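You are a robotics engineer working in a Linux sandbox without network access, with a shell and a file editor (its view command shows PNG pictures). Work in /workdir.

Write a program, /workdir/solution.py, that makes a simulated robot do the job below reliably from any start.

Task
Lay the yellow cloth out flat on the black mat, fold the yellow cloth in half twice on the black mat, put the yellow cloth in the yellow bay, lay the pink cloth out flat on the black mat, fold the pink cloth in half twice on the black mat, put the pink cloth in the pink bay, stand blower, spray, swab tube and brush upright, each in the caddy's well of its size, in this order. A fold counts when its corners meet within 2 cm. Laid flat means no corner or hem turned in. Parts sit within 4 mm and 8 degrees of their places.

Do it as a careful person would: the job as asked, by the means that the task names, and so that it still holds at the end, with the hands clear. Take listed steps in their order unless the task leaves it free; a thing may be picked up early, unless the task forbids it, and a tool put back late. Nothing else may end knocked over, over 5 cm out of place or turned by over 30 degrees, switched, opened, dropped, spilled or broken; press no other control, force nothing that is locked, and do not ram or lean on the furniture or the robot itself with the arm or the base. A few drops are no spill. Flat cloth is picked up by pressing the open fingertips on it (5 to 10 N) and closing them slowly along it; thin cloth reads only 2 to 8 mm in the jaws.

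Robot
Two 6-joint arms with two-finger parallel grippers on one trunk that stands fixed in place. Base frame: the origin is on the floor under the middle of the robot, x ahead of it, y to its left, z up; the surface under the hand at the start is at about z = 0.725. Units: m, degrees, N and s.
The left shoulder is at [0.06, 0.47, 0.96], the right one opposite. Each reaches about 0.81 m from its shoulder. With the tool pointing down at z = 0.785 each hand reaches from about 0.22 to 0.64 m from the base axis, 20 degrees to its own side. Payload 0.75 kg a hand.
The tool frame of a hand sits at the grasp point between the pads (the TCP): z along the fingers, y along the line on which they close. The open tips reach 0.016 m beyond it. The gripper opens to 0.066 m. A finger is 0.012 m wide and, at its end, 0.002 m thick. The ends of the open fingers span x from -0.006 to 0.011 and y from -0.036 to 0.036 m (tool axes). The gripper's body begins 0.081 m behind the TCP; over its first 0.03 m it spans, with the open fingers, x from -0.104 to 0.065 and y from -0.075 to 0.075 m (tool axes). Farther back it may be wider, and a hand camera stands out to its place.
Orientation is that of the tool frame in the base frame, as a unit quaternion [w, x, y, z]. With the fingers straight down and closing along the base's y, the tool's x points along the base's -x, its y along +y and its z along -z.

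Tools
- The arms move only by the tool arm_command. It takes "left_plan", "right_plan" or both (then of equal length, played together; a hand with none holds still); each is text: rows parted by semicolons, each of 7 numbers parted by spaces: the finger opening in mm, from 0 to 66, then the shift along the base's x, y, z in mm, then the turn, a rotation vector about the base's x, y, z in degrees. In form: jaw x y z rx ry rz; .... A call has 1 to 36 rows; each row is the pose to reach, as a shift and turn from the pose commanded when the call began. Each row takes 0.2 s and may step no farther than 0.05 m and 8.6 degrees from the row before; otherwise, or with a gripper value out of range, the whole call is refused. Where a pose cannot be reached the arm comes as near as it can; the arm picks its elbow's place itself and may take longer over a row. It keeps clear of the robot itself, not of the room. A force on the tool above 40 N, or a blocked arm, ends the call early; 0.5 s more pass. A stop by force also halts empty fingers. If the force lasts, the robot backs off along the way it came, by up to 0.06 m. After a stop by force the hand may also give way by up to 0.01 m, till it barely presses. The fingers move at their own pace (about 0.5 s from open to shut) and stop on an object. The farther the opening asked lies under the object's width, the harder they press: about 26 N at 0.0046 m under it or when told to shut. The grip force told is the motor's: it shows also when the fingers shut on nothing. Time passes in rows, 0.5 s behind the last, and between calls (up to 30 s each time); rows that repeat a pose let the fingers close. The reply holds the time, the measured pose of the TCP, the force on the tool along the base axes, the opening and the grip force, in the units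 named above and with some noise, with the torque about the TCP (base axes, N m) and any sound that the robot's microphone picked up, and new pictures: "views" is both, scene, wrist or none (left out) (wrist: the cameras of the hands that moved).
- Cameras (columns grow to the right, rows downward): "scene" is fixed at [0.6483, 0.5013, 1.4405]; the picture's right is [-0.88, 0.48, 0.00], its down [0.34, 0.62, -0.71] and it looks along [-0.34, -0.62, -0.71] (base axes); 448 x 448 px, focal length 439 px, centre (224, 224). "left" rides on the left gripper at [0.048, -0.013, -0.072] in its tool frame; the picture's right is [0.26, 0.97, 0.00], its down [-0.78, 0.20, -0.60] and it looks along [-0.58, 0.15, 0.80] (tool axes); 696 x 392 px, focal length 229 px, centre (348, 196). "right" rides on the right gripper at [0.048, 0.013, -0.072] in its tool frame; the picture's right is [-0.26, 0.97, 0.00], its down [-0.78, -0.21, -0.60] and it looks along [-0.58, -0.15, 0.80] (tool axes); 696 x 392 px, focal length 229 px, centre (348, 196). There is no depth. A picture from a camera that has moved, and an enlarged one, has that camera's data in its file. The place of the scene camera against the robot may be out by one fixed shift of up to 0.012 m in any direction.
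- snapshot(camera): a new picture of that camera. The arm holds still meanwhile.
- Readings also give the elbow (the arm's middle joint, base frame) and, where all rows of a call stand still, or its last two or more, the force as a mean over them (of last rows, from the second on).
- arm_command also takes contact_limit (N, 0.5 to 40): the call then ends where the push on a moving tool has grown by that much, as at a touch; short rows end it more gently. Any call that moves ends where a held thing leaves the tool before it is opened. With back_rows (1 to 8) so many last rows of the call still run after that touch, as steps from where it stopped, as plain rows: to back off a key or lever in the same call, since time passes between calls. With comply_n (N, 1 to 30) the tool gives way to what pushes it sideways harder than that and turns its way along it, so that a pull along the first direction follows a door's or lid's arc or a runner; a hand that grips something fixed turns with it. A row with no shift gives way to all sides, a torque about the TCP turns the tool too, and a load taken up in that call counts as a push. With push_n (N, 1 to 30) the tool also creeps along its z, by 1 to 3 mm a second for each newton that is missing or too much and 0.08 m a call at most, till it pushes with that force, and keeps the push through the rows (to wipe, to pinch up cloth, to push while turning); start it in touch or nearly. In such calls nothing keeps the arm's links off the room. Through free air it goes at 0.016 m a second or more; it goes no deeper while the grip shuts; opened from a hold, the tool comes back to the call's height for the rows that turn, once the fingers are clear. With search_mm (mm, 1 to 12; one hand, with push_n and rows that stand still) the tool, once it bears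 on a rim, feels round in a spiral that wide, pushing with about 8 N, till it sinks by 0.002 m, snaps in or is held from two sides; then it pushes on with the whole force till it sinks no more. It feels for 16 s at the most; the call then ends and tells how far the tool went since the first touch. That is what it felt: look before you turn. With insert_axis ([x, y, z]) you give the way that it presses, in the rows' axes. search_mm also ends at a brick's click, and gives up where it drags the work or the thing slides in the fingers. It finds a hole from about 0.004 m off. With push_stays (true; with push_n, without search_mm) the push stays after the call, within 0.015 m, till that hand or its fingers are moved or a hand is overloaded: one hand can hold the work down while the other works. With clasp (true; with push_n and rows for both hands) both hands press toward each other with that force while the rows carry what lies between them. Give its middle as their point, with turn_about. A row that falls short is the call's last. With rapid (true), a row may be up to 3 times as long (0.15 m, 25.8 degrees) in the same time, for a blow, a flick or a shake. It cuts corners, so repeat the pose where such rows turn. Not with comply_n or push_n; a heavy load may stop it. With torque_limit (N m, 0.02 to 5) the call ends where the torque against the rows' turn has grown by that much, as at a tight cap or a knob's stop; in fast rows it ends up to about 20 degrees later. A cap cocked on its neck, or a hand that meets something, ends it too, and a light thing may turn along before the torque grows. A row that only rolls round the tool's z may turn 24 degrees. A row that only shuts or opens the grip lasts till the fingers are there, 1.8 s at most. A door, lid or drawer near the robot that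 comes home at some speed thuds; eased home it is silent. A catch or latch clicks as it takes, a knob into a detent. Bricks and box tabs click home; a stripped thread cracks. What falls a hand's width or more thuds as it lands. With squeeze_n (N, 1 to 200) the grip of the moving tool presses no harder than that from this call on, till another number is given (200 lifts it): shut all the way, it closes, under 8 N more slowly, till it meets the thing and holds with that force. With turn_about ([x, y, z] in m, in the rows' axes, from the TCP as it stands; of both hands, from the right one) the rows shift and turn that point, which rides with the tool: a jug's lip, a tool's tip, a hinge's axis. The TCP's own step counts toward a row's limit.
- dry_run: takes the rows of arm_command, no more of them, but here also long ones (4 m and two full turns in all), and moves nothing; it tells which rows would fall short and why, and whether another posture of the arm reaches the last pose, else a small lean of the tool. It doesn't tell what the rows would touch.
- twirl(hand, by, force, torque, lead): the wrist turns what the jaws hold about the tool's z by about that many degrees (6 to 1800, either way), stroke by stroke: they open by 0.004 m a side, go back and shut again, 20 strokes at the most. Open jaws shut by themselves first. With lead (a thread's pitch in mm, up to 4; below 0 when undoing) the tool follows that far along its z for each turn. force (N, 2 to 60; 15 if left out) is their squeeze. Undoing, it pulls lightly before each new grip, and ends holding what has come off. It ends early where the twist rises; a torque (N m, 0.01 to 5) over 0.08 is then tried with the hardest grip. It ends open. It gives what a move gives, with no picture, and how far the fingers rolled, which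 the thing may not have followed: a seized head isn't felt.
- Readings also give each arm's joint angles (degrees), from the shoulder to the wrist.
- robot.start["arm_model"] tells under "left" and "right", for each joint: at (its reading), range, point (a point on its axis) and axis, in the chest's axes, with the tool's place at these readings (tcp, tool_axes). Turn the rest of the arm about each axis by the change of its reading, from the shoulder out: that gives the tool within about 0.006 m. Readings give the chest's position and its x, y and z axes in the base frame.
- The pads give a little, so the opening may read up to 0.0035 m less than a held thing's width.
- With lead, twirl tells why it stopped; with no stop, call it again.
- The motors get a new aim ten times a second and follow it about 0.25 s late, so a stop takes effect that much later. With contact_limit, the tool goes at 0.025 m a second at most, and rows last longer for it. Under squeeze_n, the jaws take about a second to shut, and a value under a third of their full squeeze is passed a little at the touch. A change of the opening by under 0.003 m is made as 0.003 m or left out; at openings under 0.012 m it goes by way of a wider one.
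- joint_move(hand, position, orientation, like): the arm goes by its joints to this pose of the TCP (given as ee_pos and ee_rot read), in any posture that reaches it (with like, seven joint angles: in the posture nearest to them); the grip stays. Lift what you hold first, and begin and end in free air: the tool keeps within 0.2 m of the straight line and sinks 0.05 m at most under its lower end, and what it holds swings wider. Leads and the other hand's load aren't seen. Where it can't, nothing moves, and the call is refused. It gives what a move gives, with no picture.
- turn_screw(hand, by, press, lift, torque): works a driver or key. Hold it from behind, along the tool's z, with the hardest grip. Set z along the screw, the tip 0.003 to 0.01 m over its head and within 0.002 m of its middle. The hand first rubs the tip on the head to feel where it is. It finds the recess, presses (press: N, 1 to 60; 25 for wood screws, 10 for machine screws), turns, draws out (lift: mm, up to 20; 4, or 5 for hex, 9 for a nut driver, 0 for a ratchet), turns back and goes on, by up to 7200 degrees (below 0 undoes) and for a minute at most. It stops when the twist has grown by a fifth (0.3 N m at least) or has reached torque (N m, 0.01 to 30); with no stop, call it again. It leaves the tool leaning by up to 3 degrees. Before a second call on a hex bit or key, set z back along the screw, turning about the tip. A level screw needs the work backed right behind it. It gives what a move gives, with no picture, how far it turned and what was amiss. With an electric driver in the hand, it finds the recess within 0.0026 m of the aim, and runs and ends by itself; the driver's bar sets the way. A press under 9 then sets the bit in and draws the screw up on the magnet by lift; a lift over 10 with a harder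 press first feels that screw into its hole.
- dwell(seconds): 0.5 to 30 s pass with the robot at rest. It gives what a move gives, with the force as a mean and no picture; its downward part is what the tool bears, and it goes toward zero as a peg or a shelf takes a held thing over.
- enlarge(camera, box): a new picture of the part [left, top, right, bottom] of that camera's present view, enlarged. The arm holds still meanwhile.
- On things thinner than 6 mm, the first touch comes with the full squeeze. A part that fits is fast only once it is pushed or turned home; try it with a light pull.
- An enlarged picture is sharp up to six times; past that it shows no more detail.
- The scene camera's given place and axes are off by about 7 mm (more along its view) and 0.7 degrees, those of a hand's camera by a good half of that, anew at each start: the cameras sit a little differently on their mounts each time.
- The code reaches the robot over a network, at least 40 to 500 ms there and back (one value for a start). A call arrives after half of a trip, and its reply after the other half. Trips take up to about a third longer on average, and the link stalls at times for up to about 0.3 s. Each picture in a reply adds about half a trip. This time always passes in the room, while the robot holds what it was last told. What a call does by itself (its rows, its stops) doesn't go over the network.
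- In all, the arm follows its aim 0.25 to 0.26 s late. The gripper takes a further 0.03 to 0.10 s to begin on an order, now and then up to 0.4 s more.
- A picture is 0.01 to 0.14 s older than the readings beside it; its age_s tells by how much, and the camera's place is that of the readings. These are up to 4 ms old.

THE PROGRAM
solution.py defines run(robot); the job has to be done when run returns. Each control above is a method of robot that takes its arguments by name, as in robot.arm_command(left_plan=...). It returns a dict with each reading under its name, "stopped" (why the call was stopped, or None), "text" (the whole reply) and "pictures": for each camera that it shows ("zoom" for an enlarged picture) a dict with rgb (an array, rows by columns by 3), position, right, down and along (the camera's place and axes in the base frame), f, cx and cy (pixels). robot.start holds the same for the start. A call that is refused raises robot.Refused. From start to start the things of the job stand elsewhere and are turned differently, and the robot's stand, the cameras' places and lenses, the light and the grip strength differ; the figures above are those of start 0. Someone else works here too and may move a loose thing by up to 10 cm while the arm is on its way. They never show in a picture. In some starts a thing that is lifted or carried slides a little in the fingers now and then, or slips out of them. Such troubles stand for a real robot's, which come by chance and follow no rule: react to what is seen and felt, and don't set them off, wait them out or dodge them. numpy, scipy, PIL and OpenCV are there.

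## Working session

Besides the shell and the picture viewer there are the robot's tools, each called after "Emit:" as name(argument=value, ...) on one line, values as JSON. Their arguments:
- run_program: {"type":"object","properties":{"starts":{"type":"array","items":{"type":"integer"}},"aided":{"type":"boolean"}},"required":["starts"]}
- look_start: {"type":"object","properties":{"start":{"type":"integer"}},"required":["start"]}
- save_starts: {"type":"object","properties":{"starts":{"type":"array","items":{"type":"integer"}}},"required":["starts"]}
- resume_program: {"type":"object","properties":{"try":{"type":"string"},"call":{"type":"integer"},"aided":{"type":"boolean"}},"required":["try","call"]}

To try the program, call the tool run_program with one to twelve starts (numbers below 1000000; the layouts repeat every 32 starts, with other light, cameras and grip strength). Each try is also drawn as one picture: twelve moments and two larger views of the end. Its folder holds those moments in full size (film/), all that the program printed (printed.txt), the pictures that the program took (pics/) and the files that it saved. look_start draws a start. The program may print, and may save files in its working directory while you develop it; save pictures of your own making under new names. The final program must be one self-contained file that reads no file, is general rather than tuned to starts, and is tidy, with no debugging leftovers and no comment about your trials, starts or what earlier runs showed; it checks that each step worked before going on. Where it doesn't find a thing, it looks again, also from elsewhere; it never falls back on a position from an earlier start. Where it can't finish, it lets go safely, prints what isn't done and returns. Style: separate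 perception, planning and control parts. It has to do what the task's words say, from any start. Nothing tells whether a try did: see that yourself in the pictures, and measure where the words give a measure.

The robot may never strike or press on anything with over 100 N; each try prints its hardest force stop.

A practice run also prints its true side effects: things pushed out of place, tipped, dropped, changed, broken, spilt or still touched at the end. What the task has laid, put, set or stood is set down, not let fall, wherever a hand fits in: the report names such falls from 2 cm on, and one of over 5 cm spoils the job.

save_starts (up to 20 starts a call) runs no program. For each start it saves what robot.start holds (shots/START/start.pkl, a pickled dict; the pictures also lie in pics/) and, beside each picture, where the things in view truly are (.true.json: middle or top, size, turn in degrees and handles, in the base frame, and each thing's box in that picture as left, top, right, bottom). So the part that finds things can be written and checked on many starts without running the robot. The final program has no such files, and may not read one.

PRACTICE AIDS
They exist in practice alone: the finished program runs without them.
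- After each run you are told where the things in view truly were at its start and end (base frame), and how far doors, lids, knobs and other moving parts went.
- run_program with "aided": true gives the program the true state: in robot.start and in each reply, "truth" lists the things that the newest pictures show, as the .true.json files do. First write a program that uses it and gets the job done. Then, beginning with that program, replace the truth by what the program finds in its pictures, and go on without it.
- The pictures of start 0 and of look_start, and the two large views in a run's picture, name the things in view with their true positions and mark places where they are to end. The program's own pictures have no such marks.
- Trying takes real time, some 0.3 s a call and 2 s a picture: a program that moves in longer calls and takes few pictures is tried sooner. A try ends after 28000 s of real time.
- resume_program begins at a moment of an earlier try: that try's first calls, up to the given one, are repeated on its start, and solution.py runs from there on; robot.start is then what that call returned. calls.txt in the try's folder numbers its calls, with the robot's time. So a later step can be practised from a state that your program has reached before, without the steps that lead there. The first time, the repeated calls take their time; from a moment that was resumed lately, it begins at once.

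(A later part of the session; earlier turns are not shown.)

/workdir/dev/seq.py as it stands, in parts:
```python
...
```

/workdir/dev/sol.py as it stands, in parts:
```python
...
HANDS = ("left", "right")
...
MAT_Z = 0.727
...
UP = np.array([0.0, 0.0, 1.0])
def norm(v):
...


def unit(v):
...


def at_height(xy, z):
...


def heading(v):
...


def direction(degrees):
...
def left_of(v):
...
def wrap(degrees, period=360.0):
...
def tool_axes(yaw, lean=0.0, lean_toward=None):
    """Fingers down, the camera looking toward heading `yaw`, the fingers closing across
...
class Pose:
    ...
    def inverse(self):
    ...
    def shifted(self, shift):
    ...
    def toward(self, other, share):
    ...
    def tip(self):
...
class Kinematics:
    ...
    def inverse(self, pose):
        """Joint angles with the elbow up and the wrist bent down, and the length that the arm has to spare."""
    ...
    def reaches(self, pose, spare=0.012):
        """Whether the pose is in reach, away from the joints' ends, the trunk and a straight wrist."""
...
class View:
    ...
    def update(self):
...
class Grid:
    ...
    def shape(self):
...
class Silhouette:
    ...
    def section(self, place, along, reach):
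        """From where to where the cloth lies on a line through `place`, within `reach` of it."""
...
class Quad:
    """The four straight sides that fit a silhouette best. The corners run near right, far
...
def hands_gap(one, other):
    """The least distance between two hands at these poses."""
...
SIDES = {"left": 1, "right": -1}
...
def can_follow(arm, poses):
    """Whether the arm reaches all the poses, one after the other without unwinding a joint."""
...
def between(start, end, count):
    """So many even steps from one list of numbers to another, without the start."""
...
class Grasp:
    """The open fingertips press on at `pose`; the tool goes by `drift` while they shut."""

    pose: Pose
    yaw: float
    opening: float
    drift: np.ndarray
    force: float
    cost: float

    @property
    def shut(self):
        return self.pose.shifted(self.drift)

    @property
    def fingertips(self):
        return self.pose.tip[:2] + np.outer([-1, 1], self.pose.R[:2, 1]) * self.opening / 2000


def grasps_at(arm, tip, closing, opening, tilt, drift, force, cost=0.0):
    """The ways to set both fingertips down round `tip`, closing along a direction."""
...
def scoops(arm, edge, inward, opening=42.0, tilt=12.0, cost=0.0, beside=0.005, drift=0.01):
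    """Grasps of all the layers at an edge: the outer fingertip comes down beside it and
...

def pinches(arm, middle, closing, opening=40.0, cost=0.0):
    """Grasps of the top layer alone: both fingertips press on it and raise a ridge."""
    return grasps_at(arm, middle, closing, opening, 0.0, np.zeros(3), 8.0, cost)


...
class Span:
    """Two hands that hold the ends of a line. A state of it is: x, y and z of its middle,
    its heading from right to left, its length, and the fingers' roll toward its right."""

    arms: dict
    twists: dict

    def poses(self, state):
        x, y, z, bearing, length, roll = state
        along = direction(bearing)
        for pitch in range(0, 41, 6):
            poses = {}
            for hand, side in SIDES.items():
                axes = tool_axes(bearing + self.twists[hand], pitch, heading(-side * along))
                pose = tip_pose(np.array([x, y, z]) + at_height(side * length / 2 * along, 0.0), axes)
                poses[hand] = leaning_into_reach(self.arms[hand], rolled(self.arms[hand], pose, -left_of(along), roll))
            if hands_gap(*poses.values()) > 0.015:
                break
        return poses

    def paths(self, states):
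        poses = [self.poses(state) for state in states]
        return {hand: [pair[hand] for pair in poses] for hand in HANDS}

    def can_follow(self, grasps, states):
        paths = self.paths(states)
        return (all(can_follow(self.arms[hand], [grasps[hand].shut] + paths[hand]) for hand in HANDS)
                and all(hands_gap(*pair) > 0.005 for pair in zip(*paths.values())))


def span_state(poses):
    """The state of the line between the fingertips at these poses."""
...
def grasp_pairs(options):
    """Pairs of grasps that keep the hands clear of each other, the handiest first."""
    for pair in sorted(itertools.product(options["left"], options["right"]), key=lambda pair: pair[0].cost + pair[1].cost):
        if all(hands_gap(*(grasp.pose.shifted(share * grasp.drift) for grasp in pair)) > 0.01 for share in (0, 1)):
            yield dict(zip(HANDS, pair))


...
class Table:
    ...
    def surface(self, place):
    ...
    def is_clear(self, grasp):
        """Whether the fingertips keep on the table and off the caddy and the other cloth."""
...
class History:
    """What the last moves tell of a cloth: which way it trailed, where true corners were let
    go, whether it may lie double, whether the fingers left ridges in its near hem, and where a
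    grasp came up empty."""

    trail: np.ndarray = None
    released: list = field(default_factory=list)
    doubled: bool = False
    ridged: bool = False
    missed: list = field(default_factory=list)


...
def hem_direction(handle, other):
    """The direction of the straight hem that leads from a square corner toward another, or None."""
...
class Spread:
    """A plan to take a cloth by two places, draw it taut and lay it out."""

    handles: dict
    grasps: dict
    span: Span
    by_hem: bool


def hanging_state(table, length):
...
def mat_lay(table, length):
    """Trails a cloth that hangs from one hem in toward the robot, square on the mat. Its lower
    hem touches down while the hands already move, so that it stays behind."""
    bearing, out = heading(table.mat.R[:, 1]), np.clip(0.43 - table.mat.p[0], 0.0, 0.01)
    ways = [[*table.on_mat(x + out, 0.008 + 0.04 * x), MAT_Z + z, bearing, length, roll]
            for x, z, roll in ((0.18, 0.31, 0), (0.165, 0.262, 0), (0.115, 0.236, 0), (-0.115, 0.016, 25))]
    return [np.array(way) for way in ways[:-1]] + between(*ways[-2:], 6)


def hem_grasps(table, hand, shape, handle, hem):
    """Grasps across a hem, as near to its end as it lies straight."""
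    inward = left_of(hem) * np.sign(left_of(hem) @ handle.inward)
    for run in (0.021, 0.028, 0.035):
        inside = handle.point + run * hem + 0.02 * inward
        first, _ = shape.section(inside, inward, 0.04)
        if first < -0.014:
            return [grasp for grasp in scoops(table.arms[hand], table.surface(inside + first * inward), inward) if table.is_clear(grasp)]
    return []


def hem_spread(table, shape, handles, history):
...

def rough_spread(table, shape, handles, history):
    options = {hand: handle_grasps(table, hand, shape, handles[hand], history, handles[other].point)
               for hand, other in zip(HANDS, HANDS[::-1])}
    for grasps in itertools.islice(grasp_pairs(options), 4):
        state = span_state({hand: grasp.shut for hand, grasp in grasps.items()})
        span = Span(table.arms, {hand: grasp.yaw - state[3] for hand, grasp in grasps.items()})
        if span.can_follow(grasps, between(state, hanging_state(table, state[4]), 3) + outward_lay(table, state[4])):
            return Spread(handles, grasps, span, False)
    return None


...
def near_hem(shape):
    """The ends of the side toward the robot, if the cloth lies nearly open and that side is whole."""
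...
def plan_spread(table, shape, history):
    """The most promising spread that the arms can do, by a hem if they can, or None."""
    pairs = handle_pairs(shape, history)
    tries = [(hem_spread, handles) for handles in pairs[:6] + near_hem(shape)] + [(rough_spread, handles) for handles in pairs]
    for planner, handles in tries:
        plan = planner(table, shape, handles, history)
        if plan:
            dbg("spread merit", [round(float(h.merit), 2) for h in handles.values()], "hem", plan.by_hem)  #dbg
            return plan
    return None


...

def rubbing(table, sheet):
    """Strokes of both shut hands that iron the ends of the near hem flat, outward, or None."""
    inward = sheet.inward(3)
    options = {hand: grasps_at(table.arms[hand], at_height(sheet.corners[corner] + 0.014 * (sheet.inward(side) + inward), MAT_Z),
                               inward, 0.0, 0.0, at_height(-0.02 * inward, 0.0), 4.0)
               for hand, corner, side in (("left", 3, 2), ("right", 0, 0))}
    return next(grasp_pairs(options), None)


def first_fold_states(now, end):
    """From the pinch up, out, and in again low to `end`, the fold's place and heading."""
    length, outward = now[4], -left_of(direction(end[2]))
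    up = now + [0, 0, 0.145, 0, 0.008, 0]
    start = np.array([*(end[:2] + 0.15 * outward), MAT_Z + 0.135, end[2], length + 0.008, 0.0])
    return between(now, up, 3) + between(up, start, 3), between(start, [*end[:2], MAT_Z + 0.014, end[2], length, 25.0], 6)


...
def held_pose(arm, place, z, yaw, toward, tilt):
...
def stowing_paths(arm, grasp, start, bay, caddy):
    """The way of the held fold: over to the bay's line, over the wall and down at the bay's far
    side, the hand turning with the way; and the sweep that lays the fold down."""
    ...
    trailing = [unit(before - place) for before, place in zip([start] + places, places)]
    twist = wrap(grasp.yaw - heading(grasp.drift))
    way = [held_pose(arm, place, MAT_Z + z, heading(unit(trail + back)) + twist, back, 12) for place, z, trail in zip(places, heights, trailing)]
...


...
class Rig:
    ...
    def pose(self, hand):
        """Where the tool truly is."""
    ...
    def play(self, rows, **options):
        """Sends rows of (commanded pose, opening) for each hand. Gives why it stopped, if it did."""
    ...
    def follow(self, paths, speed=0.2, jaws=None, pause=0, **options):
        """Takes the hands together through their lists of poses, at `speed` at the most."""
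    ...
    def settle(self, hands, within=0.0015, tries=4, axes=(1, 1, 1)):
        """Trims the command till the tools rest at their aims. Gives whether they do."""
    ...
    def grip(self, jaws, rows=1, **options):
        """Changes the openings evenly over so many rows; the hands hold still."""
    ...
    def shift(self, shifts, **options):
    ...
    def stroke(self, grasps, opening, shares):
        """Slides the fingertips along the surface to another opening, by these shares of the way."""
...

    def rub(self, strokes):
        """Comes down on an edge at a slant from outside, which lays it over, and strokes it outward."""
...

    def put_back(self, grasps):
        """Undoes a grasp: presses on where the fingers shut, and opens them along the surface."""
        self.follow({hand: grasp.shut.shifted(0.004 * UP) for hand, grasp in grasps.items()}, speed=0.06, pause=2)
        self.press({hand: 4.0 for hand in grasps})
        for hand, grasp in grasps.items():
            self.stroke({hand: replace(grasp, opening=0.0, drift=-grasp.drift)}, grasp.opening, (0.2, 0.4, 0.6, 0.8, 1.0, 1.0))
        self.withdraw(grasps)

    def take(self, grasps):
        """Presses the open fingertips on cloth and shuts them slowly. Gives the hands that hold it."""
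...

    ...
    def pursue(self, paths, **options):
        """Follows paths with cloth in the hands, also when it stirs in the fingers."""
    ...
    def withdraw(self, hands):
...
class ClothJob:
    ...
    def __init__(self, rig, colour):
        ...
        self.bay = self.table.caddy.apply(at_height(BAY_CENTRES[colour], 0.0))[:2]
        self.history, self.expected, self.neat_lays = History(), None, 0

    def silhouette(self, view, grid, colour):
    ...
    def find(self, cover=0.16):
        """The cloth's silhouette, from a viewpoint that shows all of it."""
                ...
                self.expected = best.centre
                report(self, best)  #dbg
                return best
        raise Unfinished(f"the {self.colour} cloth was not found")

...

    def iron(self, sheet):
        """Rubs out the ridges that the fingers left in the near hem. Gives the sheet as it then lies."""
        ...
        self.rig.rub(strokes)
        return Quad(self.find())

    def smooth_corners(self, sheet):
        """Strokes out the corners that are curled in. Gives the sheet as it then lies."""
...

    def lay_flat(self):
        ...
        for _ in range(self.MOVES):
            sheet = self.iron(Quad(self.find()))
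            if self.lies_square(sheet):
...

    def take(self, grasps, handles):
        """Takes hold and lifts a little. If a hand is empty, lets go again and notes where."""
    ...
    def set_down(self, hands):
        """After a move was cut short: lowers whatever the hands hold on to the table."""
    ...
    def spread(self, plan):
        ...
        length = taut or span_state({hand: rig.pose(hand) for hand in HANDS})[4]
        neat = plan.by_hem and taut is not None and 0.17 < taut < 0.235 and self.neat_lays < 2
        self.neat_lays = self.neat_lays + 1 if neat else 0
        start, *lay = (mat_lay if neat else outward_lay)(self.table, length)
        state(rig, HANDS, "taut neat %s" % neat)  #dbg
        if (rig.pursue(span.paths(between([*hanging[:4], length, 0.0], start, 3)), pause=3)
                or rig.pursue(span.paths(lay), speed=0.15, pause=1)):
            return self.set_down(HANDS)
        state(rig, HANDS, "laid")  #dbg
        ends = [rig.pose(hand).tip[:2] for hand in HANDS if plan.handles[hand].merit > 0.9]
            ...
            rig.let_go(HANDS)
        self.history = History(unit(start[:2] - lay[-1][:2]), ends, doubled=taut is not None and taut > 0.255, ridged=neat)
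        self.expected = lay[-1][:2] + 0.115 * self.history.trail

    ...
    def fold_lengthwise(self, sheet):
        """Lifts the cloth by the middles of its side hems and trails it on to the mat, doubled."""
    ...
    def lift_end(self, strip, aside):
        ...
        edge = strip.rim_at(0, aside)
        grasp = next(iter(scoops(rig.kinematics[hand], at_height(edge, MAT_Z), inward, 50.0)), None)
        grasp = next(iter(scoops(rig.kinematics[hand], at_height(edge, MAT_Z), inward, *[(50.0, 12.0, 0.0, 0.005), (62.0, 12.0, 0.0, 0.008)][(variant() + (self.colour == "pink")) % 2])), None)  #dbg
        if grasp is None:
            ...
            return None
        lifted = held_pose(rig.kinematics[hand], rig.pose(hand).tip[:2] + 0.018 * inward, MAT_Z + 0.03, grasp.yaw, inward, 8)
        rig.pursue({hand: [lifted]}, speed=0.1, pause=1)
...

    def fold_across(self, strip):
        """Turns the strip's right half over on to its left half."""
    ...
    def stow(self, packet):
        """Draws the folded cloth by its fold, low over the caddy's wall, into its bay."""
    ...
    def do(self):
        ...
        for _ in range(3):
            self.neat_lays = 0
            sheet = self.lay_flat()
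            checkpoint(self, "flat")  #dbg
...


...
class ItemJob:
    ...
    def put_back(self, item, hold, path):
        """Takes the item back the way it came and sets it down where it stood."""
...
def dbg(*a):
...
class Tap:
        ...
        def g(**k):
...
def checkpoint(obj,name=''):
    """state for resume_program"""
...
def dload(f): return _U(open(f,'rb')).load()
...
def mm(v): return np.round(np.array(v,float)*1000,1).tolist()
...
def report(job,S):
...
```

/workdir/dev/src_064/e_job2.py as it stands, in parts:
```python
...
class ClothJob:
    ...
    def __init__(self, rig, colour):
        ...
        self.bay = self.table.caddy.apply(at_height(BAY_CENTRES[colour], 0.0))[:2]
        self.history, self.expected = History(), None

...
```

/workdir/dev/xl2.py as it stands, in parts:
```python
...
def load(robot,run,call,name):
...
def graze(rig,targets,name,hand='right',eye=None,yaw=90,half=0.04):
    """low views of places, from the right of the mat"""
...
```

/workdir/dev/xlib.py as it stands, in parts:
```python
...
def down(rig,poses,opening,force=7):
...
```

View /workdir/view/a.png

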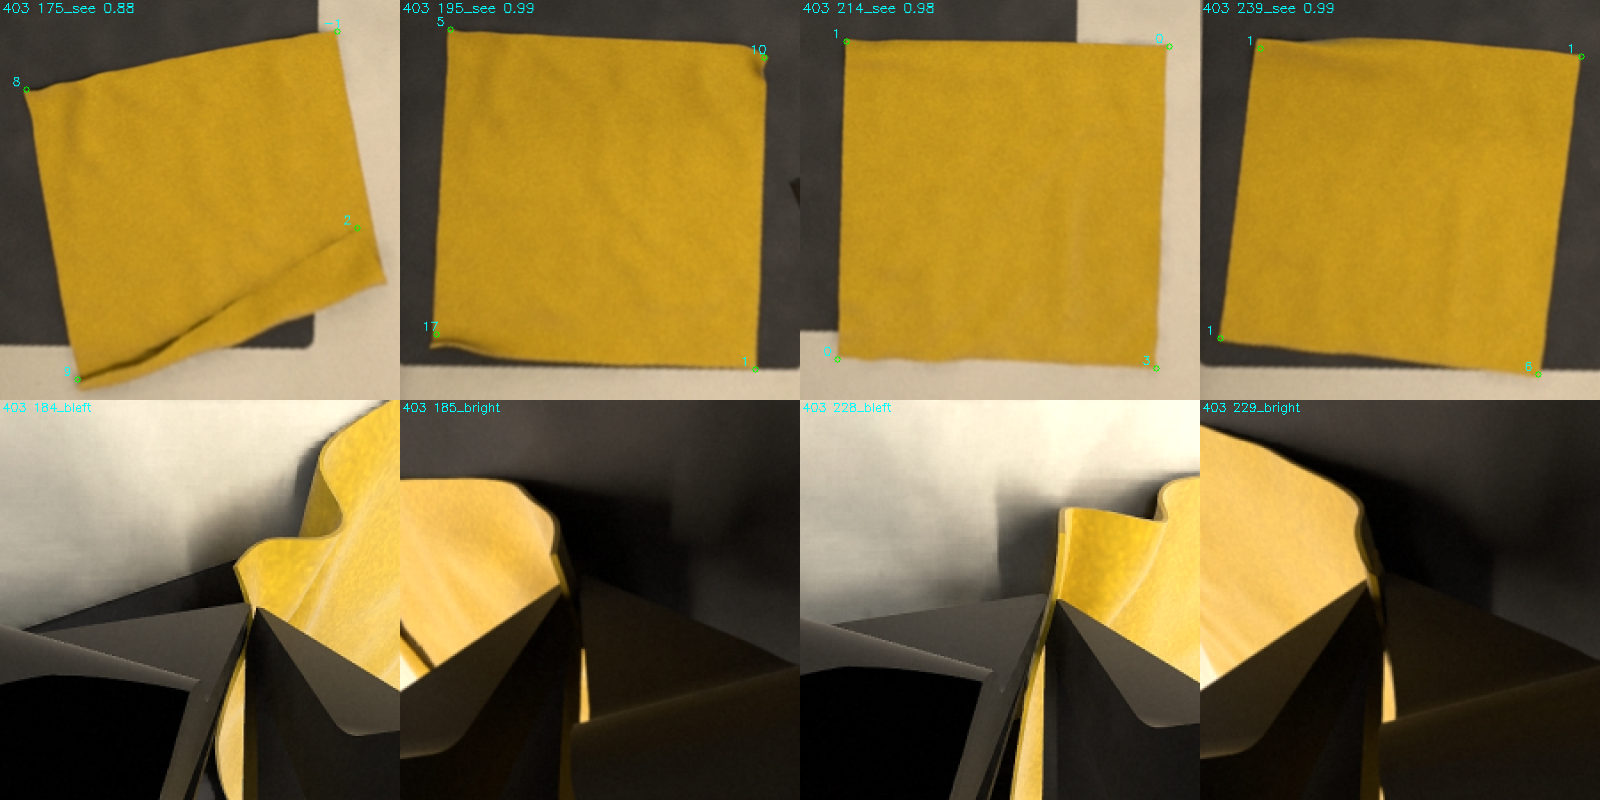

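```bash
cd /workdir; python3 - <<'EOF'
def sub(f,a,b,n=1):
    s=open(f).read(); assert s.count(a)>=1,(f,a); open(f,'w').write(s.replace(a,b,n))
P='src/c_planning2.py'; C='src/d_control.py'; J='src/e_job2.py'
sub(P,'''    """The open fingertips press on at `pose`; the tool goes by `drift` while they shut."""''','''    """The open fingertips press on at `pose` and go on by `slide`; the tool goes by `drift`
    while they shut."""''')
sub(P,'''    cost: float

    @property
    def shut(self):
        return self.pose.shifted(self.drift)
''','''    cost: float
    slide: np.ndarray = field(default_factory=lambda: np.zeros(3))

    @property
    def shut(self):
        return self.pose.shifted(self.slide + self.drift)
''')
sub(P,'''def pinches(arm,''','''def spatulas(arm, edge, onward, depth, opening=24.0, sink=1.0, cost=0.0, beside=0.006, tilt=42.0):
    """Grasps that leave no crease: the lower fingertip of the tilted hand comes down beside an
    edge and slides under it. While it shuts, the hand may sink to keep that fingertip down."""
    ahead, high = opening / 2000 * direction(tilt)
    grasps = grasps_at(arm, edge + at_height((ahead - beside) * onward, high), onward, opening, tilt,
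                       at_height((0.006 - ahead) * onward, -sink * high), 4.0, cost)
    grasps = [replace(grasp, slide=at_height((beside + depth - 0.006) * onward, 0.0)) for grasp in grasps]
    return [grasp for grasp in grasps if abs(grasp.pose.R[2, 0]) < 0.08 and arm.reaches(grasp.shut)]


def pinches(arm,''')
sub(P,'''    twists: dict

    def poses''','''    twists: dict
    pitches: dict = field(default_factory=dict)

    def poses''')
sub(P,"axes = tool_axes(bearing + self.twists[hand], pitch, heading(-side * along))","axes = tool_axes(bearing + self.twists[hand], max(pitch, self.pitches.get(hand, 0)), heading(-side * along))")
sub(P,"grasp.pose.shifted(share * grasp.drift) for grasp in pair","grasp.pose.toward(grasp.shut, share) for grasp in pair")
sub(P,"(-0.115, 0.016, 25))]","(-0.115, 0.011, 40))]")
s=open(P).read(); a=s.index('def hem_grasps('); b=s.index('def rough_spread(')
s=s[:a]+'''def hem_grasps(table, hand, shape, handle, hem, neat):
    """Grasps across a hem, as near to its end as it lies straight: neat ones or scoops."""
    arm, inward = table.arms[hand], left_of(hem) * np.sign(left_of(hem) @ handle.inward)
    for run in (0.021, 0.028, 0.035):
        inside = handle.point + run * hem + 0.02 * inward
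        first, _ = shape.section(inside, inward, 0.04)
        if first < -0.014:
            edge = inside + first * inward
            found = [] if neat else scoops(arm, table.surface(edge), inward)
            for swing in np.radians((0, 12, 24, 34)) if neat else ():
                aslant = np.tan(swing)
                found += spatulas(arm, table.surface(edge - 0.018 * aslant * hem), unit(inward + aslant * hem), 0.022 / np.cos(swing),
                                  cost=swing ** 2, beside=0.006 + 0.008 * aslant)
            return [grasp for grasp in found if table.is_clear(grasp)]
    return []


def hem_spread(table, shape, handles, history, neat=False):
    """A spread by the two ends of one hem, or None. A neat one is to end on the mat."""
    hems = {hand: hem_direction(handles[hand], handles[other]) for hand, other in zip(HANDS, HANDS[::-1])}
    if history.doubled or any(hem is None for hem in hems.values()):
        return None
    options = {hand: hem_grasps(table, hand, shape, handles[hand], hem, neat) for hand, hem in hems.items()}
    for grasps in itertools.islice(grasp_pairs(options), 4):
        twists = {hand: grasps[hand].yaw - heading(-side * hems[hand]) for hand, side in SIDES.items()}
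        swings = {hand: wrap(twist, 180) for hand, twist in twists.items()}
        span = Span(table.arms, {hand: twists[hand] - swings[hand] for hand in HANDS}, {hand: abs(swings[hand]) for hand in HANDS})
        state = span_state({hand: grasp.shut for hand, grasp in grasps.items()})
        rise = between(state, hanging_state(table, state[4]), 3)
        if all(span.can_follow(grasps, rise + lay(table, 0.215)) for lay in (outward_lay, mat_lay)[:1 + neat]):
            return Spread(handles, grasps, span, neat)
    return None


def neat_spread(table, shape, handles, history):
    return None if history.laid_neatly else hem_spread(table, shape, handles, history, True)


'''+s[b:]
s=s.replace("    by_hem: bool","    neat: bool")
s=s.replace("""    tries = [(hem_spread, handles) for handles in pairs[:6] + near_hem(shape)] + [(rough_spread, handles) for handles in pairs]""",
"""    tries = [*itertools.product((neat_spread, hem_spread), pairs[:6] + near_hem(shape)), *itertools.product([rough_spread], pairs)]""")
s=s.replace('"hem", plan.by_hem)','planner.__name__)')
s=s.replace("""whether it may lie double, whether the fingers left ridges in its near hem, and where a
    grasp came up empty.""","""whether it may lie double, whether it was just laid on the mat by its near hem, and where
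    a grasp came up empty.""").replace("    ridged: bool = False","    laid_neatly: bool = False")
a=s.index('def rubbing('); b=s.index('def first_fold_states(')
s=s[:a]+s[b:]
s=s.replace("twist = wrap(grasp.yaw - heading(grasp.drift))","twist = wrap(grasp.yaw - heading(grasp.drift))")
open(P,'w').write(s)
s=open(C).read(); a=s.index('    def rub('); b=s.index('    def put_back(')
s=s[:a]+'''    def slide(self, grasps):
        """Runs the fingertips along the surface till they have truly gone their way."""
        starts, ways = {hand: self.pose(hand).tip for hand in grasps}, {hand: grasp.slide for hand, grasp in grasps.items()}
        for _ in range(2):
            if max(norm(way) for way in ways.values()) < 0.004:
                break
            self.play({hand: [(self.commanded[hand].shifted(share * way), self.jaw[hand]) for share in (0.25, 0.5, 0.75, 1.0, 1.0)]
                       for hand, way in ways.items()})
            ways = {hand: grasp.slide - (self.pose(hand).tip - starts[hand]) @ unit(grasp.slide) * unit(grasp.slide)
                    for hand, grasp in grasps.items()}
            dbg("slide rest", {hand: mm(norm(way)) for hand, way in ways.items()})  #dbg
        self.aim.update({hand: self.aim[hand].shifted(grasp.slide) for hand, grasp in grasps.items()})

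'''+s[b:]
s=s.replace("""            return []
        if self.stroke(""","""            return []
        self.slide(grasps)
        if self.stroke(""")
s=s.replace("drift=-grasp.drift), grasp.opening, (0.2, 0.4, 0.6, 0.8, 1.0, 1.0))","drift=-grasp.drift), grasp.opening, (0.2, 0.4, 0.6, 0.8, 1.0, 1.0))")
a=s.index('    def put_back('); b=s.index('    def take(')
s=s[:a]+'''    def put_back(self, grasps):
        """Undoes a grasp: comes down to where the fingers shut, opens them and draws them out."""
        self.follow({hand: grasp.shut.shifted(0.004 * UP) for hand, grasp in grasps.items()}, speed=0.06, pause=1)
        self.grip({hand: 16.0 for hand in grasps})
        self.shift({hand: -1.5 * grasp.slide for hand, grasp in grasps.items()}, speed=0.06)
        self.withdraw(grasps)

'''+s[b:]
open(C,'w').write(s)
s=open(J).read(); a=s.index('    def iron('); b=s.index('    def smooth_corners(')
s=s[:a]+s[b:]
s=s.replace("self.iron(Quad(self.find()))","Quad(self.find())")
s=s.replace("self.history, self.expected, self.neat_lays = History(), None, 0","self.history, self.expected = History(), None")
s=s.replace("""        neat = plan.by_hem and taut is not None and 0.17 < taut < 0.235 and self.neat_lays < 2
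        self.neat_lays = self.neat_lays + 1 if neat else 0
""","""        neat = plan.neat and taut is not None and 0.17 < taut < 0.24
""").replace("ridged=neat","laid_neatly=neat").replace("            self.neat_lays = 0\n","")
s=s.replace("""        if (rig.pursue(span.paths(between([*hanging[:4], length, 0.0], start, 3)), pause=3)
                or rig.pursue(span.paths(lay), speed=0.15, pause=1)):
            return self.set_down(HANDS)
""","""        if rig.pursue(span.paths(between([*hanging[:4], length, 0.0], start, 3)), pause=3):
            return self.set_down(HANDS)
        if neat:
            rig.settle(HANDS, 0.002, 2, (0, 0, 1))
            state(rig, HANDS, "level")  #dbg
        if rig.pursue(span.paths(lay), speed=0.15, pause=1):
            return self.set_down(HANDS)
""")
s=s.replace("""        grasp = next(iter(scoops(rig.kinematics[hand], at_height(edge, MAT_Z), inward, 50.0)), None)
""","""        grasp = next(iter(spatulas(rig.kinematics[hand], at_height(edge, MAT_Z), inward, 0.028, 46.0, 0.2)), None)
""")
s='\n'.join(l for l in s.split('\n') if '(62.0, 12.0' not in l)
s=s.replace("""        lifted = held_pose(rig.kinematics[hand], rig.pose(hand).tip[:2] + 0.018 * inward, MAT_Z + 0.03, grasp.yaw, inward, 8)""","""        lifted = held_pose(rig.kinematics[hand], edge + 0.036 * inward, MAT_Z + 0.035, grasp.yaw, inward, 20)""")
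s=s.replace("                report(self, best)  #dbg\n","                report(self, best); checkpoint(self, 'see')  #dbg\n")
open(J,'w').write(s)
EOF
cat > dev/x38.py <<'EOF'
exec(open('/workdir/dev/xl3.py').read())
def run(robot):
    job,rig,sheet=load(robot,'057_start403',155,'flat'); job.history=History()
    strip=job.fold_lengthwise(sheet); dbg('strip corners',mm(strip.corners))
    packet=job.fold_across(strip)
    if packet:
        graze(rig,[packet.corners[2],packet.corners[3]],'g')
        job.stow(packet)
EOF
python3 dev/build.py dev/x38.py; cat > /tmp/t.py <<'EOF'
exec(open('/workdir/dev/sol.py').read())
job,n,T=dload('/workdir/runs/057_start403/ck/155flat.pkl'); table=job.table
for x in (0.34,0.36,0.39,0.42,0.45,0.48):
    print(x,[[ (int(g.yaw),round(g.cost,2)) for g in spatulas(table.arms['right'],np.array([x,y,MAT_Z]),direction(90+r),0.028,46.,0.2)] for y in (-0.28,-0.23,-0.2) for r in (-5,5)])
for f in ('175','214','195','239'):
    view,grid,T=dload(f'/workdir/runs/068_start403/d/{f}_see.pkl'); S=job.silhouette(view,grid,'yellow'); t=time.time(); p=plan_spread(table,S,History()); print(f,p.neat,p.span.twists,p.span.pitches,time.time()-t)
EOF
python3 /tmp/t.py
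```

```text
0.34 [[(-5, np.float64(0.07)), (175, np.float64(0.86))], [(5, np.float64(0.04)), (185, np.float64(0.99))], [(-5, np.float64(0.1)), (175, np.float64(0.79))], [(5, np.float64(0.06)), (185, np.float64(0.91))], [(-5, np.float64(0.11)), (175, np.float64(0.75))], [(5, np.float64(0.07)), (185, np.float64(0.87))]]
0.36 [[(-5, np.float64(0.07)), (175, np.float64(0.89))], [(5, np.float64(0.04)), (185, np.float64(1.01))], [(-5, np.float64(0.09)), (175, np.float64(0.81))], [(5, np.float64(0.05)), (185, np.float64(0.93))], [(-5, np.float64(0.1)), (175, np.float64(0.77))], [(5, np.float64(0.06)), (185, np.float64(0.89))]]
0.39 [[(-5, np.float64(0.06)), (175, np.float64(0.92))], [(5, np.float64(0.03)), (185, np.float64(1.05))], [(-5, np.float64(0.08)), (175, np.float64(0.84))], [(5, np.float64(0.05)), (185, np.float64(0.97))], [(-5, np.float64(0.09)), (175, np.float64(0.81))], [(5, np.float64(0.06)), (185, np.float64(0.93))]]
0.42 [[(-5, np.float64(0.05)), (175, np.float64(0.95))], [(5, np.float64(0.03)), (185, np.float64(1.08))], [(-5, np.float64(0.07)), (175, np.float64(0.87))], [(5, np.float64(0.04)), (185, np.float64(1.0))], [(-5, np.float64(0.08)), (175, np.float64(0.84))], [(5, np.float64(0.05)), (185, np.float64(0.96))]]
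0.45 [[(-5, np.float64(0.05)), (175, np.float64(0.97))], [(5, np.float64(0.02)), (185, np.float64(1.1))], [(-5, np.float64(0.06)), (175, np.float64(0.9))], [(5, np.float64(0.03)), (185, np.float64(1.03))], [(-5, np.float64(0.07)), (175, np.float64(0.86))], [(5, np.float64(0.04)), (185, np.float64(0.99))]]
0.48 [[(-5, np.float64(0.04)), (175, np.float64(0.99))], [(5, np.float64(0.02)), (185, np.float64(1.13))], [(-5, np.float64(0.06)), (175, np.float64(0.92))], [(5, np.float64(0.03)), (185, np.float64(1.06))], [(-5, np.float64(0.07)), (175, np.float64(0.89))], [(5, np.float64(0.04)), (185, np.float64(1.02))]]
175 False {'left': np.float64(-180.0), 'right': np.float64(0.0)} {'left': np.float64(0.0), 'right': np.float64(0.0)} 0.45296168327331543
214 False {'left': np.float64(-180.0), 'right': np.float64(0.0)} {'left': np.float64(0.0), 'right': np.float64(0.0)} 0.46953392028808594
195 False {'left': np.float64(-180.0), 'right': np.float64(0.0)} {'left': np.float64(0.0), 'right': np.float64(0.0)} 0.39310741424560547
239 False {'left': np.float64(-180.0), 'right': np.float64(0.0)} {'left': np.float64(0.0), 'right': np.float64(0.0)} 0.39510393142700195
```

Emit:
resume_program(try="057_start403", call=155, aided=true)

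```text
start 403: the program ran to its end; ended at 385 s after 72 calls; force stops 0; side effects: none; picture: runs/069_start403/film.png
truly, at the start (base frame, m): yellow cloth middle [0.483, 0.14, 0.74], its own corners [[0.381, 0.099, 0.726], [0.451, 0.147, 0.726], [0.557, 0.076, 0.727], [0.478, 0.23, 0.727]], 29% lying open; black mat top [0.45, -0.1, 0.727], turned -90.0 degrees; yellow bay top [0.396, -0.37, 0.729], turned -90.0 degrees; pink cloth middle [0.42, 0.263, 0.741], its own corners [[0.429, 0.337, 0.726], [0.504, 0.282, 0.726], [0.403, 0.32, 0.729], [0.329, 0.294, 0.726]], 27% lying open; pink bay top [0.564, -0.37, 0.729], turned -90.0 degrees; air blower middle [0.517, -0.611, 0.777], turned -146.0 degrees; screen spray middle [0.415, -0.595, 0.777], turned 68.0 degrees; swab tube middle [0.66, -0.566, 0.764], turned -39.0 degrees; dusting brush middle [0.524, -0.548, 0.769], turned -63.0 degrees; cleaning caddy middle [0.48, -0.396, 0.739], turned -90.0 degrees
truly, at the end (base frame, m): yellow cloth middle [0.386, -0.374, 0.734], its own corners [[0.447, -0.304, 0.736], [0.445, -0.321, 0.734], [0.444, -0.319, 0.73], [0.453, -0.32, 0.735]], 27% lying open; black mat top [0.45, -0.1, 0.727], turned -90.0 degrees; yellow bay top [0.396, -0.37, 0.729], turned -90.0 degrees; pink cloth middle [0.42, 0.263, 0.741], its own corners [[0.429, 0.337, 0.726], [0.504, 0.282, 0.726], [0.403, 0.32, 0.729], [0.329, 0.294, 0.726]], 27% lying open; pink bay top [0.564, -0.37, 0.729], turned -90.0 degrees; air blower middle [0.517, -0.611, 0.777], turned -146.0 degrees; screen spray middle [0.415, -0.595, 0.777], turned 68.0 degrees; swab tube middle [0.66, -0.566, 0.764], turned -39.0 degrees; dusting brush middle [0.524, -0.548, 0.769],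 turned -63.0 degrees; cleaning caddy middle [0.48, -0.396, 0.739], turned -90.0 degrees; array drive middle [0.365, 0.473, 0.783], turned -90.0 degrees; array drive middle [0.365, 0.501, 0.783], turned -90.0 degrees; array drive middle [0.365, 0.529, 0.783], turned -90.0 degrees; array drive middle [0.365, 0.557, 0.783], turned -90.0 degrees; drive rack middle [0.365, 0.515, 0.74], turned -90.0 degrees; memory module middle [0.484, 0.459, 0.748], turned -90.0 degrees
```

```bash
cd /workdir; cut -c1-220 runs/069_start403/dbg.txt; python3 dev/seq.py 380 4 '.' 069_start403
```

```text
[155 0s] fold1 {'left': 'yaw -95 lean 12', 'right': 'yaw 85 lean 0'}
[164 278s] pressed {'left': ([449, -2, 728], [-3.5, 4.3, 7.8], 40.3), 'right': ([437, -213, 729], [-4.2, -3.4, 9.0], 40.3)}
[165 286s] closing error {'left': ([4.0, -3.1, 1.1], [0.0, 0.0, 0.0]), 'right': ([2.5, 2.9, 2.1], [0.0, 0.0, 0.0])}
[165 286s] shut {'left': ([450, -3, 728], [-1.6, 0.9, 7.7], 2.6), 'right': ([438, -211, 729], [-3.0, -2.1, 7.6], 3.3)}
[167 293s] laid {'left': ([341, 0, 745], [0.9, -0.5, 1.2], 2.6), 'right': ([336, -207, 747], [0.1, -0.5, 1.2], 2.6)}
[172 301s] see yellow area 0.53 open 0.51 top 0.742
[172 301s] PAIRS [[1, -3, 4], [10, 2, 1]]
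[172 301s] strip [132.7, 258.0, 131.1, 256.4] dent bulge blunt skew margin [2.1, 1.8, 3.9, 0.7, 29.7]
[172 301s] OFF strip fr0(  7,  4,12) fr3( 17,  2,11) fl1(  5,  2, 4) fl2(  6,  0, 0) [133 258 131 256]
[172 301s] strip corners [[322.6, -231.7], [455.2, -234.8], [459.7, 23.2], [328.6, 24.6]]
[178 310s] pressed {'right': ([388, -222, 748], [-2.5, 0.7, 5.1], 44.9)}
[179 311s] slide rest {'right': 4.6}
[180 313s] slide rest {'right': 0.6}
[181 315s] closing error {'right': ([2.6, 6.2, 6.4], [-0.3, -11.1, -3.1])}
[181 315s] shut {'right': ([392, -199, 746], [0.9, 0.5, -0.2], 6.6)}
[183 316s] lift2 opening 46.0 bare 8.0 width 6.6
[189 325s] see yellow area 0.53 open 0.5 top 0.741
[189 325s] PAIRS [[2, -4, 4], [-7, -3, 3]]
[189 325s] OFF again fr0( 10,  1, 6) fr3(  3,  4, 3) fl1(  3,  4, 4) fl2(  5,  0, 0) [130 259 131 257]
[194 333s] pressed {'right': ([398, -220, 747], [-2.6, 0.8, 4.6], 44.9)}
[195 335s] slide rest {'right': 4.8}
[196 336s] slide rest {'right': 0.9}
[197 338s] closing error {'right': ([3.3, 5.8, 3.9], [-0.4, -11.1, -3.1])}
[197 338s] shut {'right': ([402, -198, 743], [0.9, 0.0, 0.9], 8.9)}
[199 340s] lift2 opening 46.0 bare 33.0 width 3.0
[202 346s] laid {'right': ([412, 8, 742], [-3.1, -4.2, 0.3], 3.0)}
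[206 351s] see yellow area 0.30 open 0.28 top 0.747
[206 351s] REL [[10, 18, 1], [1, -2, 2], [13, 6, 5]] max 22 [0.401, -0.027, 0.732] 0.747
[206 351s] packet [137.9, 138.8, 138.1, 139.7] dent bulge blunt skew margin [1.3, 3.9, 19.3, 6.5, 11.3]
[206 351s] OFF packet fl0(  1,  0, 1) fl1( 11, 20, 2) fl2( 12, 18, 0) fl3(  0, 12, 5) [138 139 138 140]
[219 370s] pressed {'right': ([395, -76, 732], [-1.6, -1.8, 7.1], 41.6)}
[220 372s] closing error {'right': ([6.0, -4.4, 2.4], [0.5, 10.0, -4.4])}
[220 372s] shut {'right': ([401, -71, 729], [-2.0, -3.0, 6.3], 3.3)}
[223 380s] laid {'right': ([388, -417, 750], [-2.3, 0.8, -0.1], 3.3)}
[227 385s] REL [[1, -2, 4], [9, -1, 5], [3, 15, 6]] max 17 [0.386, -0.374, 0.734] 0.753
[227 385s] real time 308 cpu 3
```

View /workdir/view/a.png

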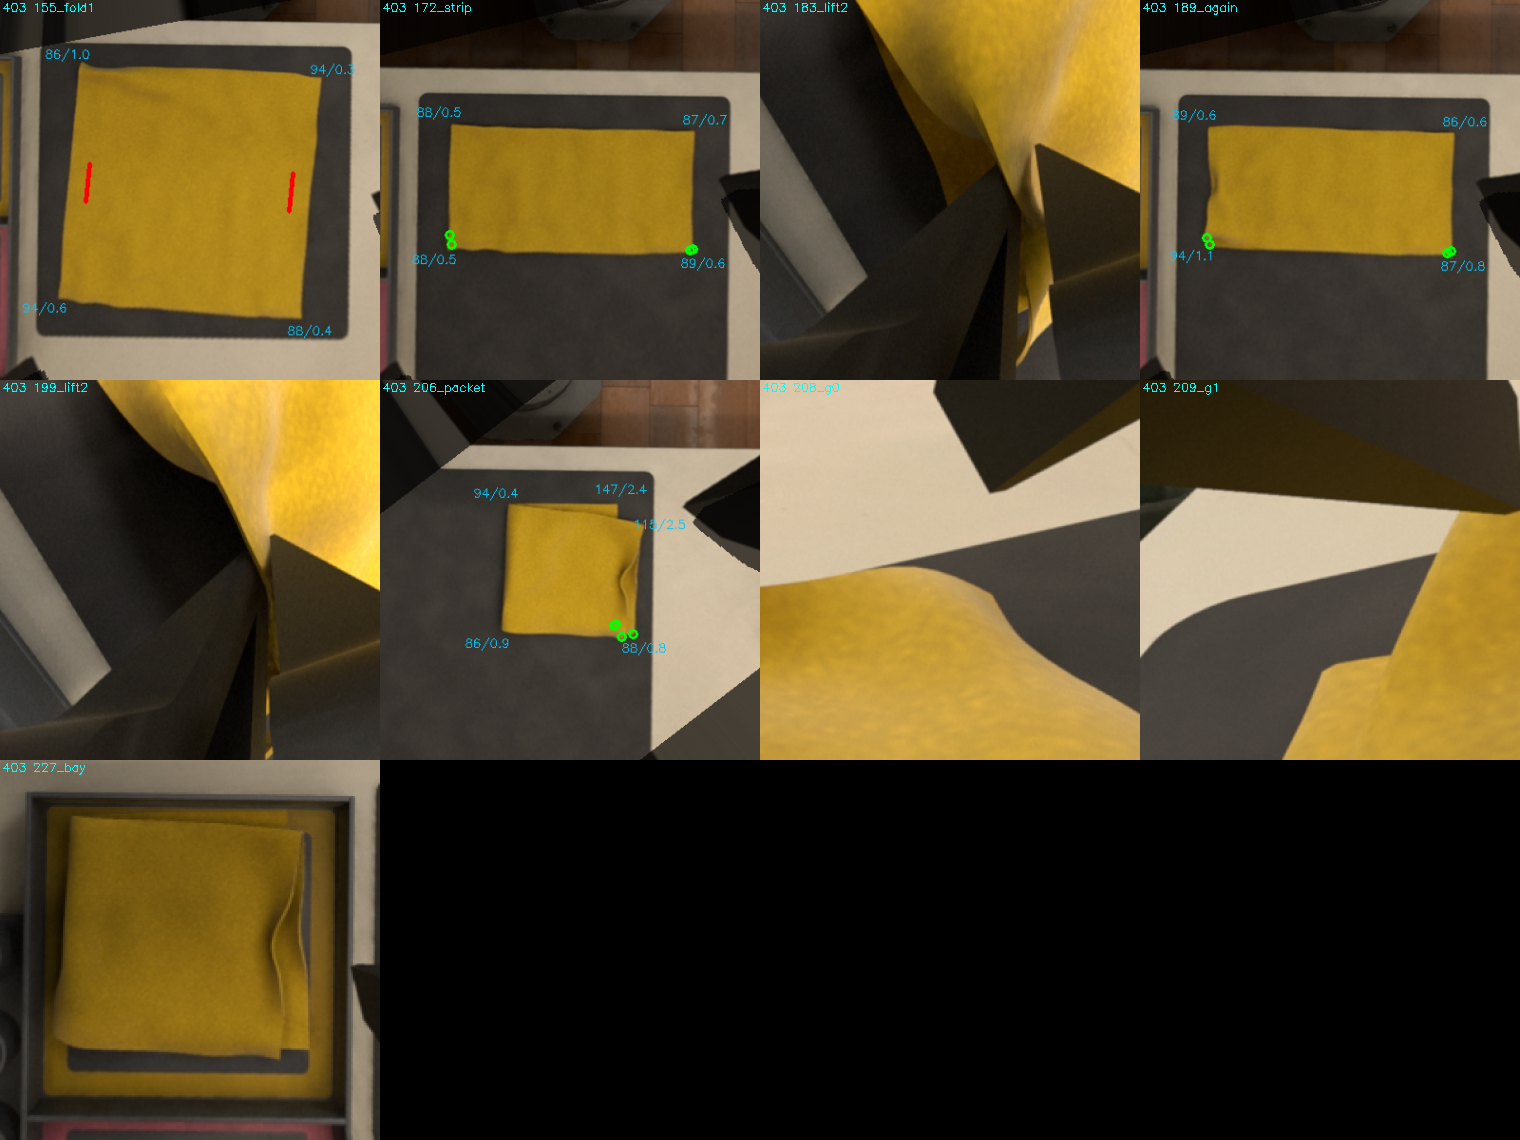

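```bash
cd /workdir; cat > /tmp/t.py <<'EOF'
exec(open('/workdir/dev/sol.py').read())
job,n,T=dload('/workdir/runs/057_start403/ck/155flat.pkl'); table=job.table
view,grid,T=dload(f'/workdir/runs/068_start403/d/214_see.pkl'); S=job.silhouette(view,grid,'yellow')
handles=near_hem(S)[0]
hems = {hand: hem_direction(handles[hand], handles[other]) for hand, other in zip(HANDS, HANDS[::-1])}
options = {hand: hem_grasps(table, hand, S, handles[hand], hem, True) for hand, hem in hems.items()}
print({h:[(int(g.yaw),round(float(g.cost),2)) for g in o] for h,o in options.items()})
for grasps in itertools.islice(grasp_pairs(options), 4):
    twists = {hand: grasps[hand].yaw - heading(-side * hems[hand]) for hand, side in SIDES.items()}
    swings = {hand: wrap(twist, 180) for hand, twist in twists.items()}
    span = Span(table.arms, {hand: twists[hand] - swings[hand] for hand in HANDS}, {hand: abs(swings[hand]) for hand in HANDS})
    state = span_state({hand: grasp.shut for hand, grasp in grasps.items()})
    rise = between(state, hanging_state(table, state[4]), 3)
    for lay in (outward_lay,mat_lay):
        P=span.paths(rise+lay(table,0.215))
        print(swings,lay.__name__,{h:''.join('.x'[not table.arms[h].reaches(p,0.008)] for p in P[h]) for h in HANDS},[int(1000*hands_gap(*p)) for p in zip(*P.values())])
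    for h in HANDS: print([np.degrees(table.arms[h].inverse(p)[0]).astype(int).tolist() for p in P[h][-3:]])
EOF
python3 /tmp/t.py
```

```text
{'left': [(-91, 0.08), (88, 0.84), (-103, 0.18), (76, 0.74), (-115, 0.37), (64, 0.75)], 'right': [(88, 0.07), (-91, 0.89), (100, 0.16), (-79, 0.78), (112, 0.35), (-67, 0.78)]}
{'left': np.float64(-12.0), 'right': np.float64(11.999999999999986)} outward_lay {'left': '..........', 'right': '..........'} [40, 40, 40, 42, 42, 42, 42, 42, 48, 89]
{'left': np.float64(-12.0), 'right': np.float64(11.999999999999986)} mat_lay {'left': '............', 'right': '............'} [40, 40, 40, 138, 118, 90, 59, 42, 42, 42, 48, 51]
[[58, 37, 84, -26, 35, -16], [64, 39, 93, -51, 30, 11], [66, 41, 94, -39, 27, 5]]
[[40, 16, 121, -19, 17, -33], [42, 19, 124, -8, 15, -41], [41, 25, 124, 16, 19, -63]]
{'left': np.float64(0.0), 'right': np.float64(23.999999999999986)} outward_lay {'left': '..........', 'right': '..........'} [43, 43, 43, 46, 46, 46, 46, 46, 59, 93]
{'left': np.float64(0.0), 'right': np.float64(23.999999999999986)} mat_lay {'left': '............', 'right': '............'} [43, 43, 43, 145, 128, 104, 74, 54, 46, 48, 55, 54]
[[61, 43, 72, -28, 53, -14], [67, 44, 81, -42, 47, 4], [68, 46, 82, -32, 45, 0]]
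[[32, 17, 122, 40, 17, -96], [34, 20, 127, 56, 15, -110], [35, 25, 129, 68, 17, -120]]
{'left': np.float64(-24.0), 'right': np.float64(-1.4210854715202004e-14)} outward_lay {'left': '..........', 'right': '..........'} [43, 43, 43, 46, 46, 46, 46, 46, 59, 93]
{'left': np.float64(-24.0), 'right': np.float64(-1.4210854715202004e-14)} mat_lay {'left': '............', 'right': '............'} [43, 43, 43, 134, 116, 82, 49, 46, 46, 46, 49, 63]
[[54, 33, 94, -17, 17, -26], [56, 36, 97, -9, 15, -29], [57, 39, 97, 17, 18, -51]]
[[47, 20, 115, -39, 31, -10], [54, 23, 125, -69, 28, 27], [64, 30, 131, -91, 35, 60]]
{'left': np.float64(-12.0), 'right': np.float64(23.999999999999986)} outward_lay {'left': '..........', 'right': '..........'} [68, 68, 68, 71, 71, 71, 71, 71, 74, 113]
{'left': np.float64(-12.0), 'right': np.float64(23.999999999999986)} mat_lay {'left': '............', 'right': '............'} [68, 68, 68, 165, 143, 118, 88, 71, 71, 73, 79, 79]
[[58, 37, 84, -26, 35, -16], [64, 39, 93, -51, 30, 11], [66, 41, 94, -39, 27, 5]]
[[32, 17, 122, 40, 17, -96], [34, 20, 127, 56, 15, -110], [35, 25, 129, 68, 17, -120]]
```

```bash
cd /workdir; grep -n "tries" src/c_planning2.py; cat >> /tmp/t.py <<'EOF'
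    print([span.can_follow(grasps, rise + lay(table, 0.215)) for lay in (outward_lay, mat_lay)])
    for h in HANDS: print([np.degrees(table.arms[h].inverse(p)[0]).astype(int).tolist() for p in [grasps[h].shut]+P[h][:2]])
EOF
python3 /tmp/t.py | tail -8
```

```text
359:    tries = [*itertools.product((neat_spread, hem_spread), pairs[:6] + near_hem(shape)), *itertools.product([rough_spread], pairs)]
360:    for planner, handles in tries:
[[63, 43, 103, -74, 38, 37], [48, 34, 82, 0, 63, -40], [49, 26, 75, 0, 78, -39]]
{'left': np.float64(-12.0), 'right': np.float64(23.999999999999986)} outward_lay {'left': '..........', 'right': '..........'} [68, 68, 68, 71, 71, 71, 71, 71, 74, 113]
{'left': np.float64(-12.0), 'right': np.float64(23.999999999999986)} mat_lay {'left': '............', 'right': '............'} [68, 68, 68, 165, 143, 118, 88, 71, 71, 73, 79, 79]
[[58, 37, 84, -26, 35, -16], [64, 39, 93, -51, 30, 11], [66, 41, 94, -39, 27, 5]]
[[32, 17, 122, 40, 17, -96], [34, 20, 127, 56, 15, -110], [35, 25, 129, 68, 17, -120]]
[False, False]
[[59, 40, 112, -97, 29, 46], [44, 28, 93, 11, 50, -52], [45, 19, 86, 9, 65, -47]]
[[58, 39, 114, -111, 24, 51], [41, 25, 101, 28, 39, -67], [42, 15, 96, 21, 53, -58]]
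```

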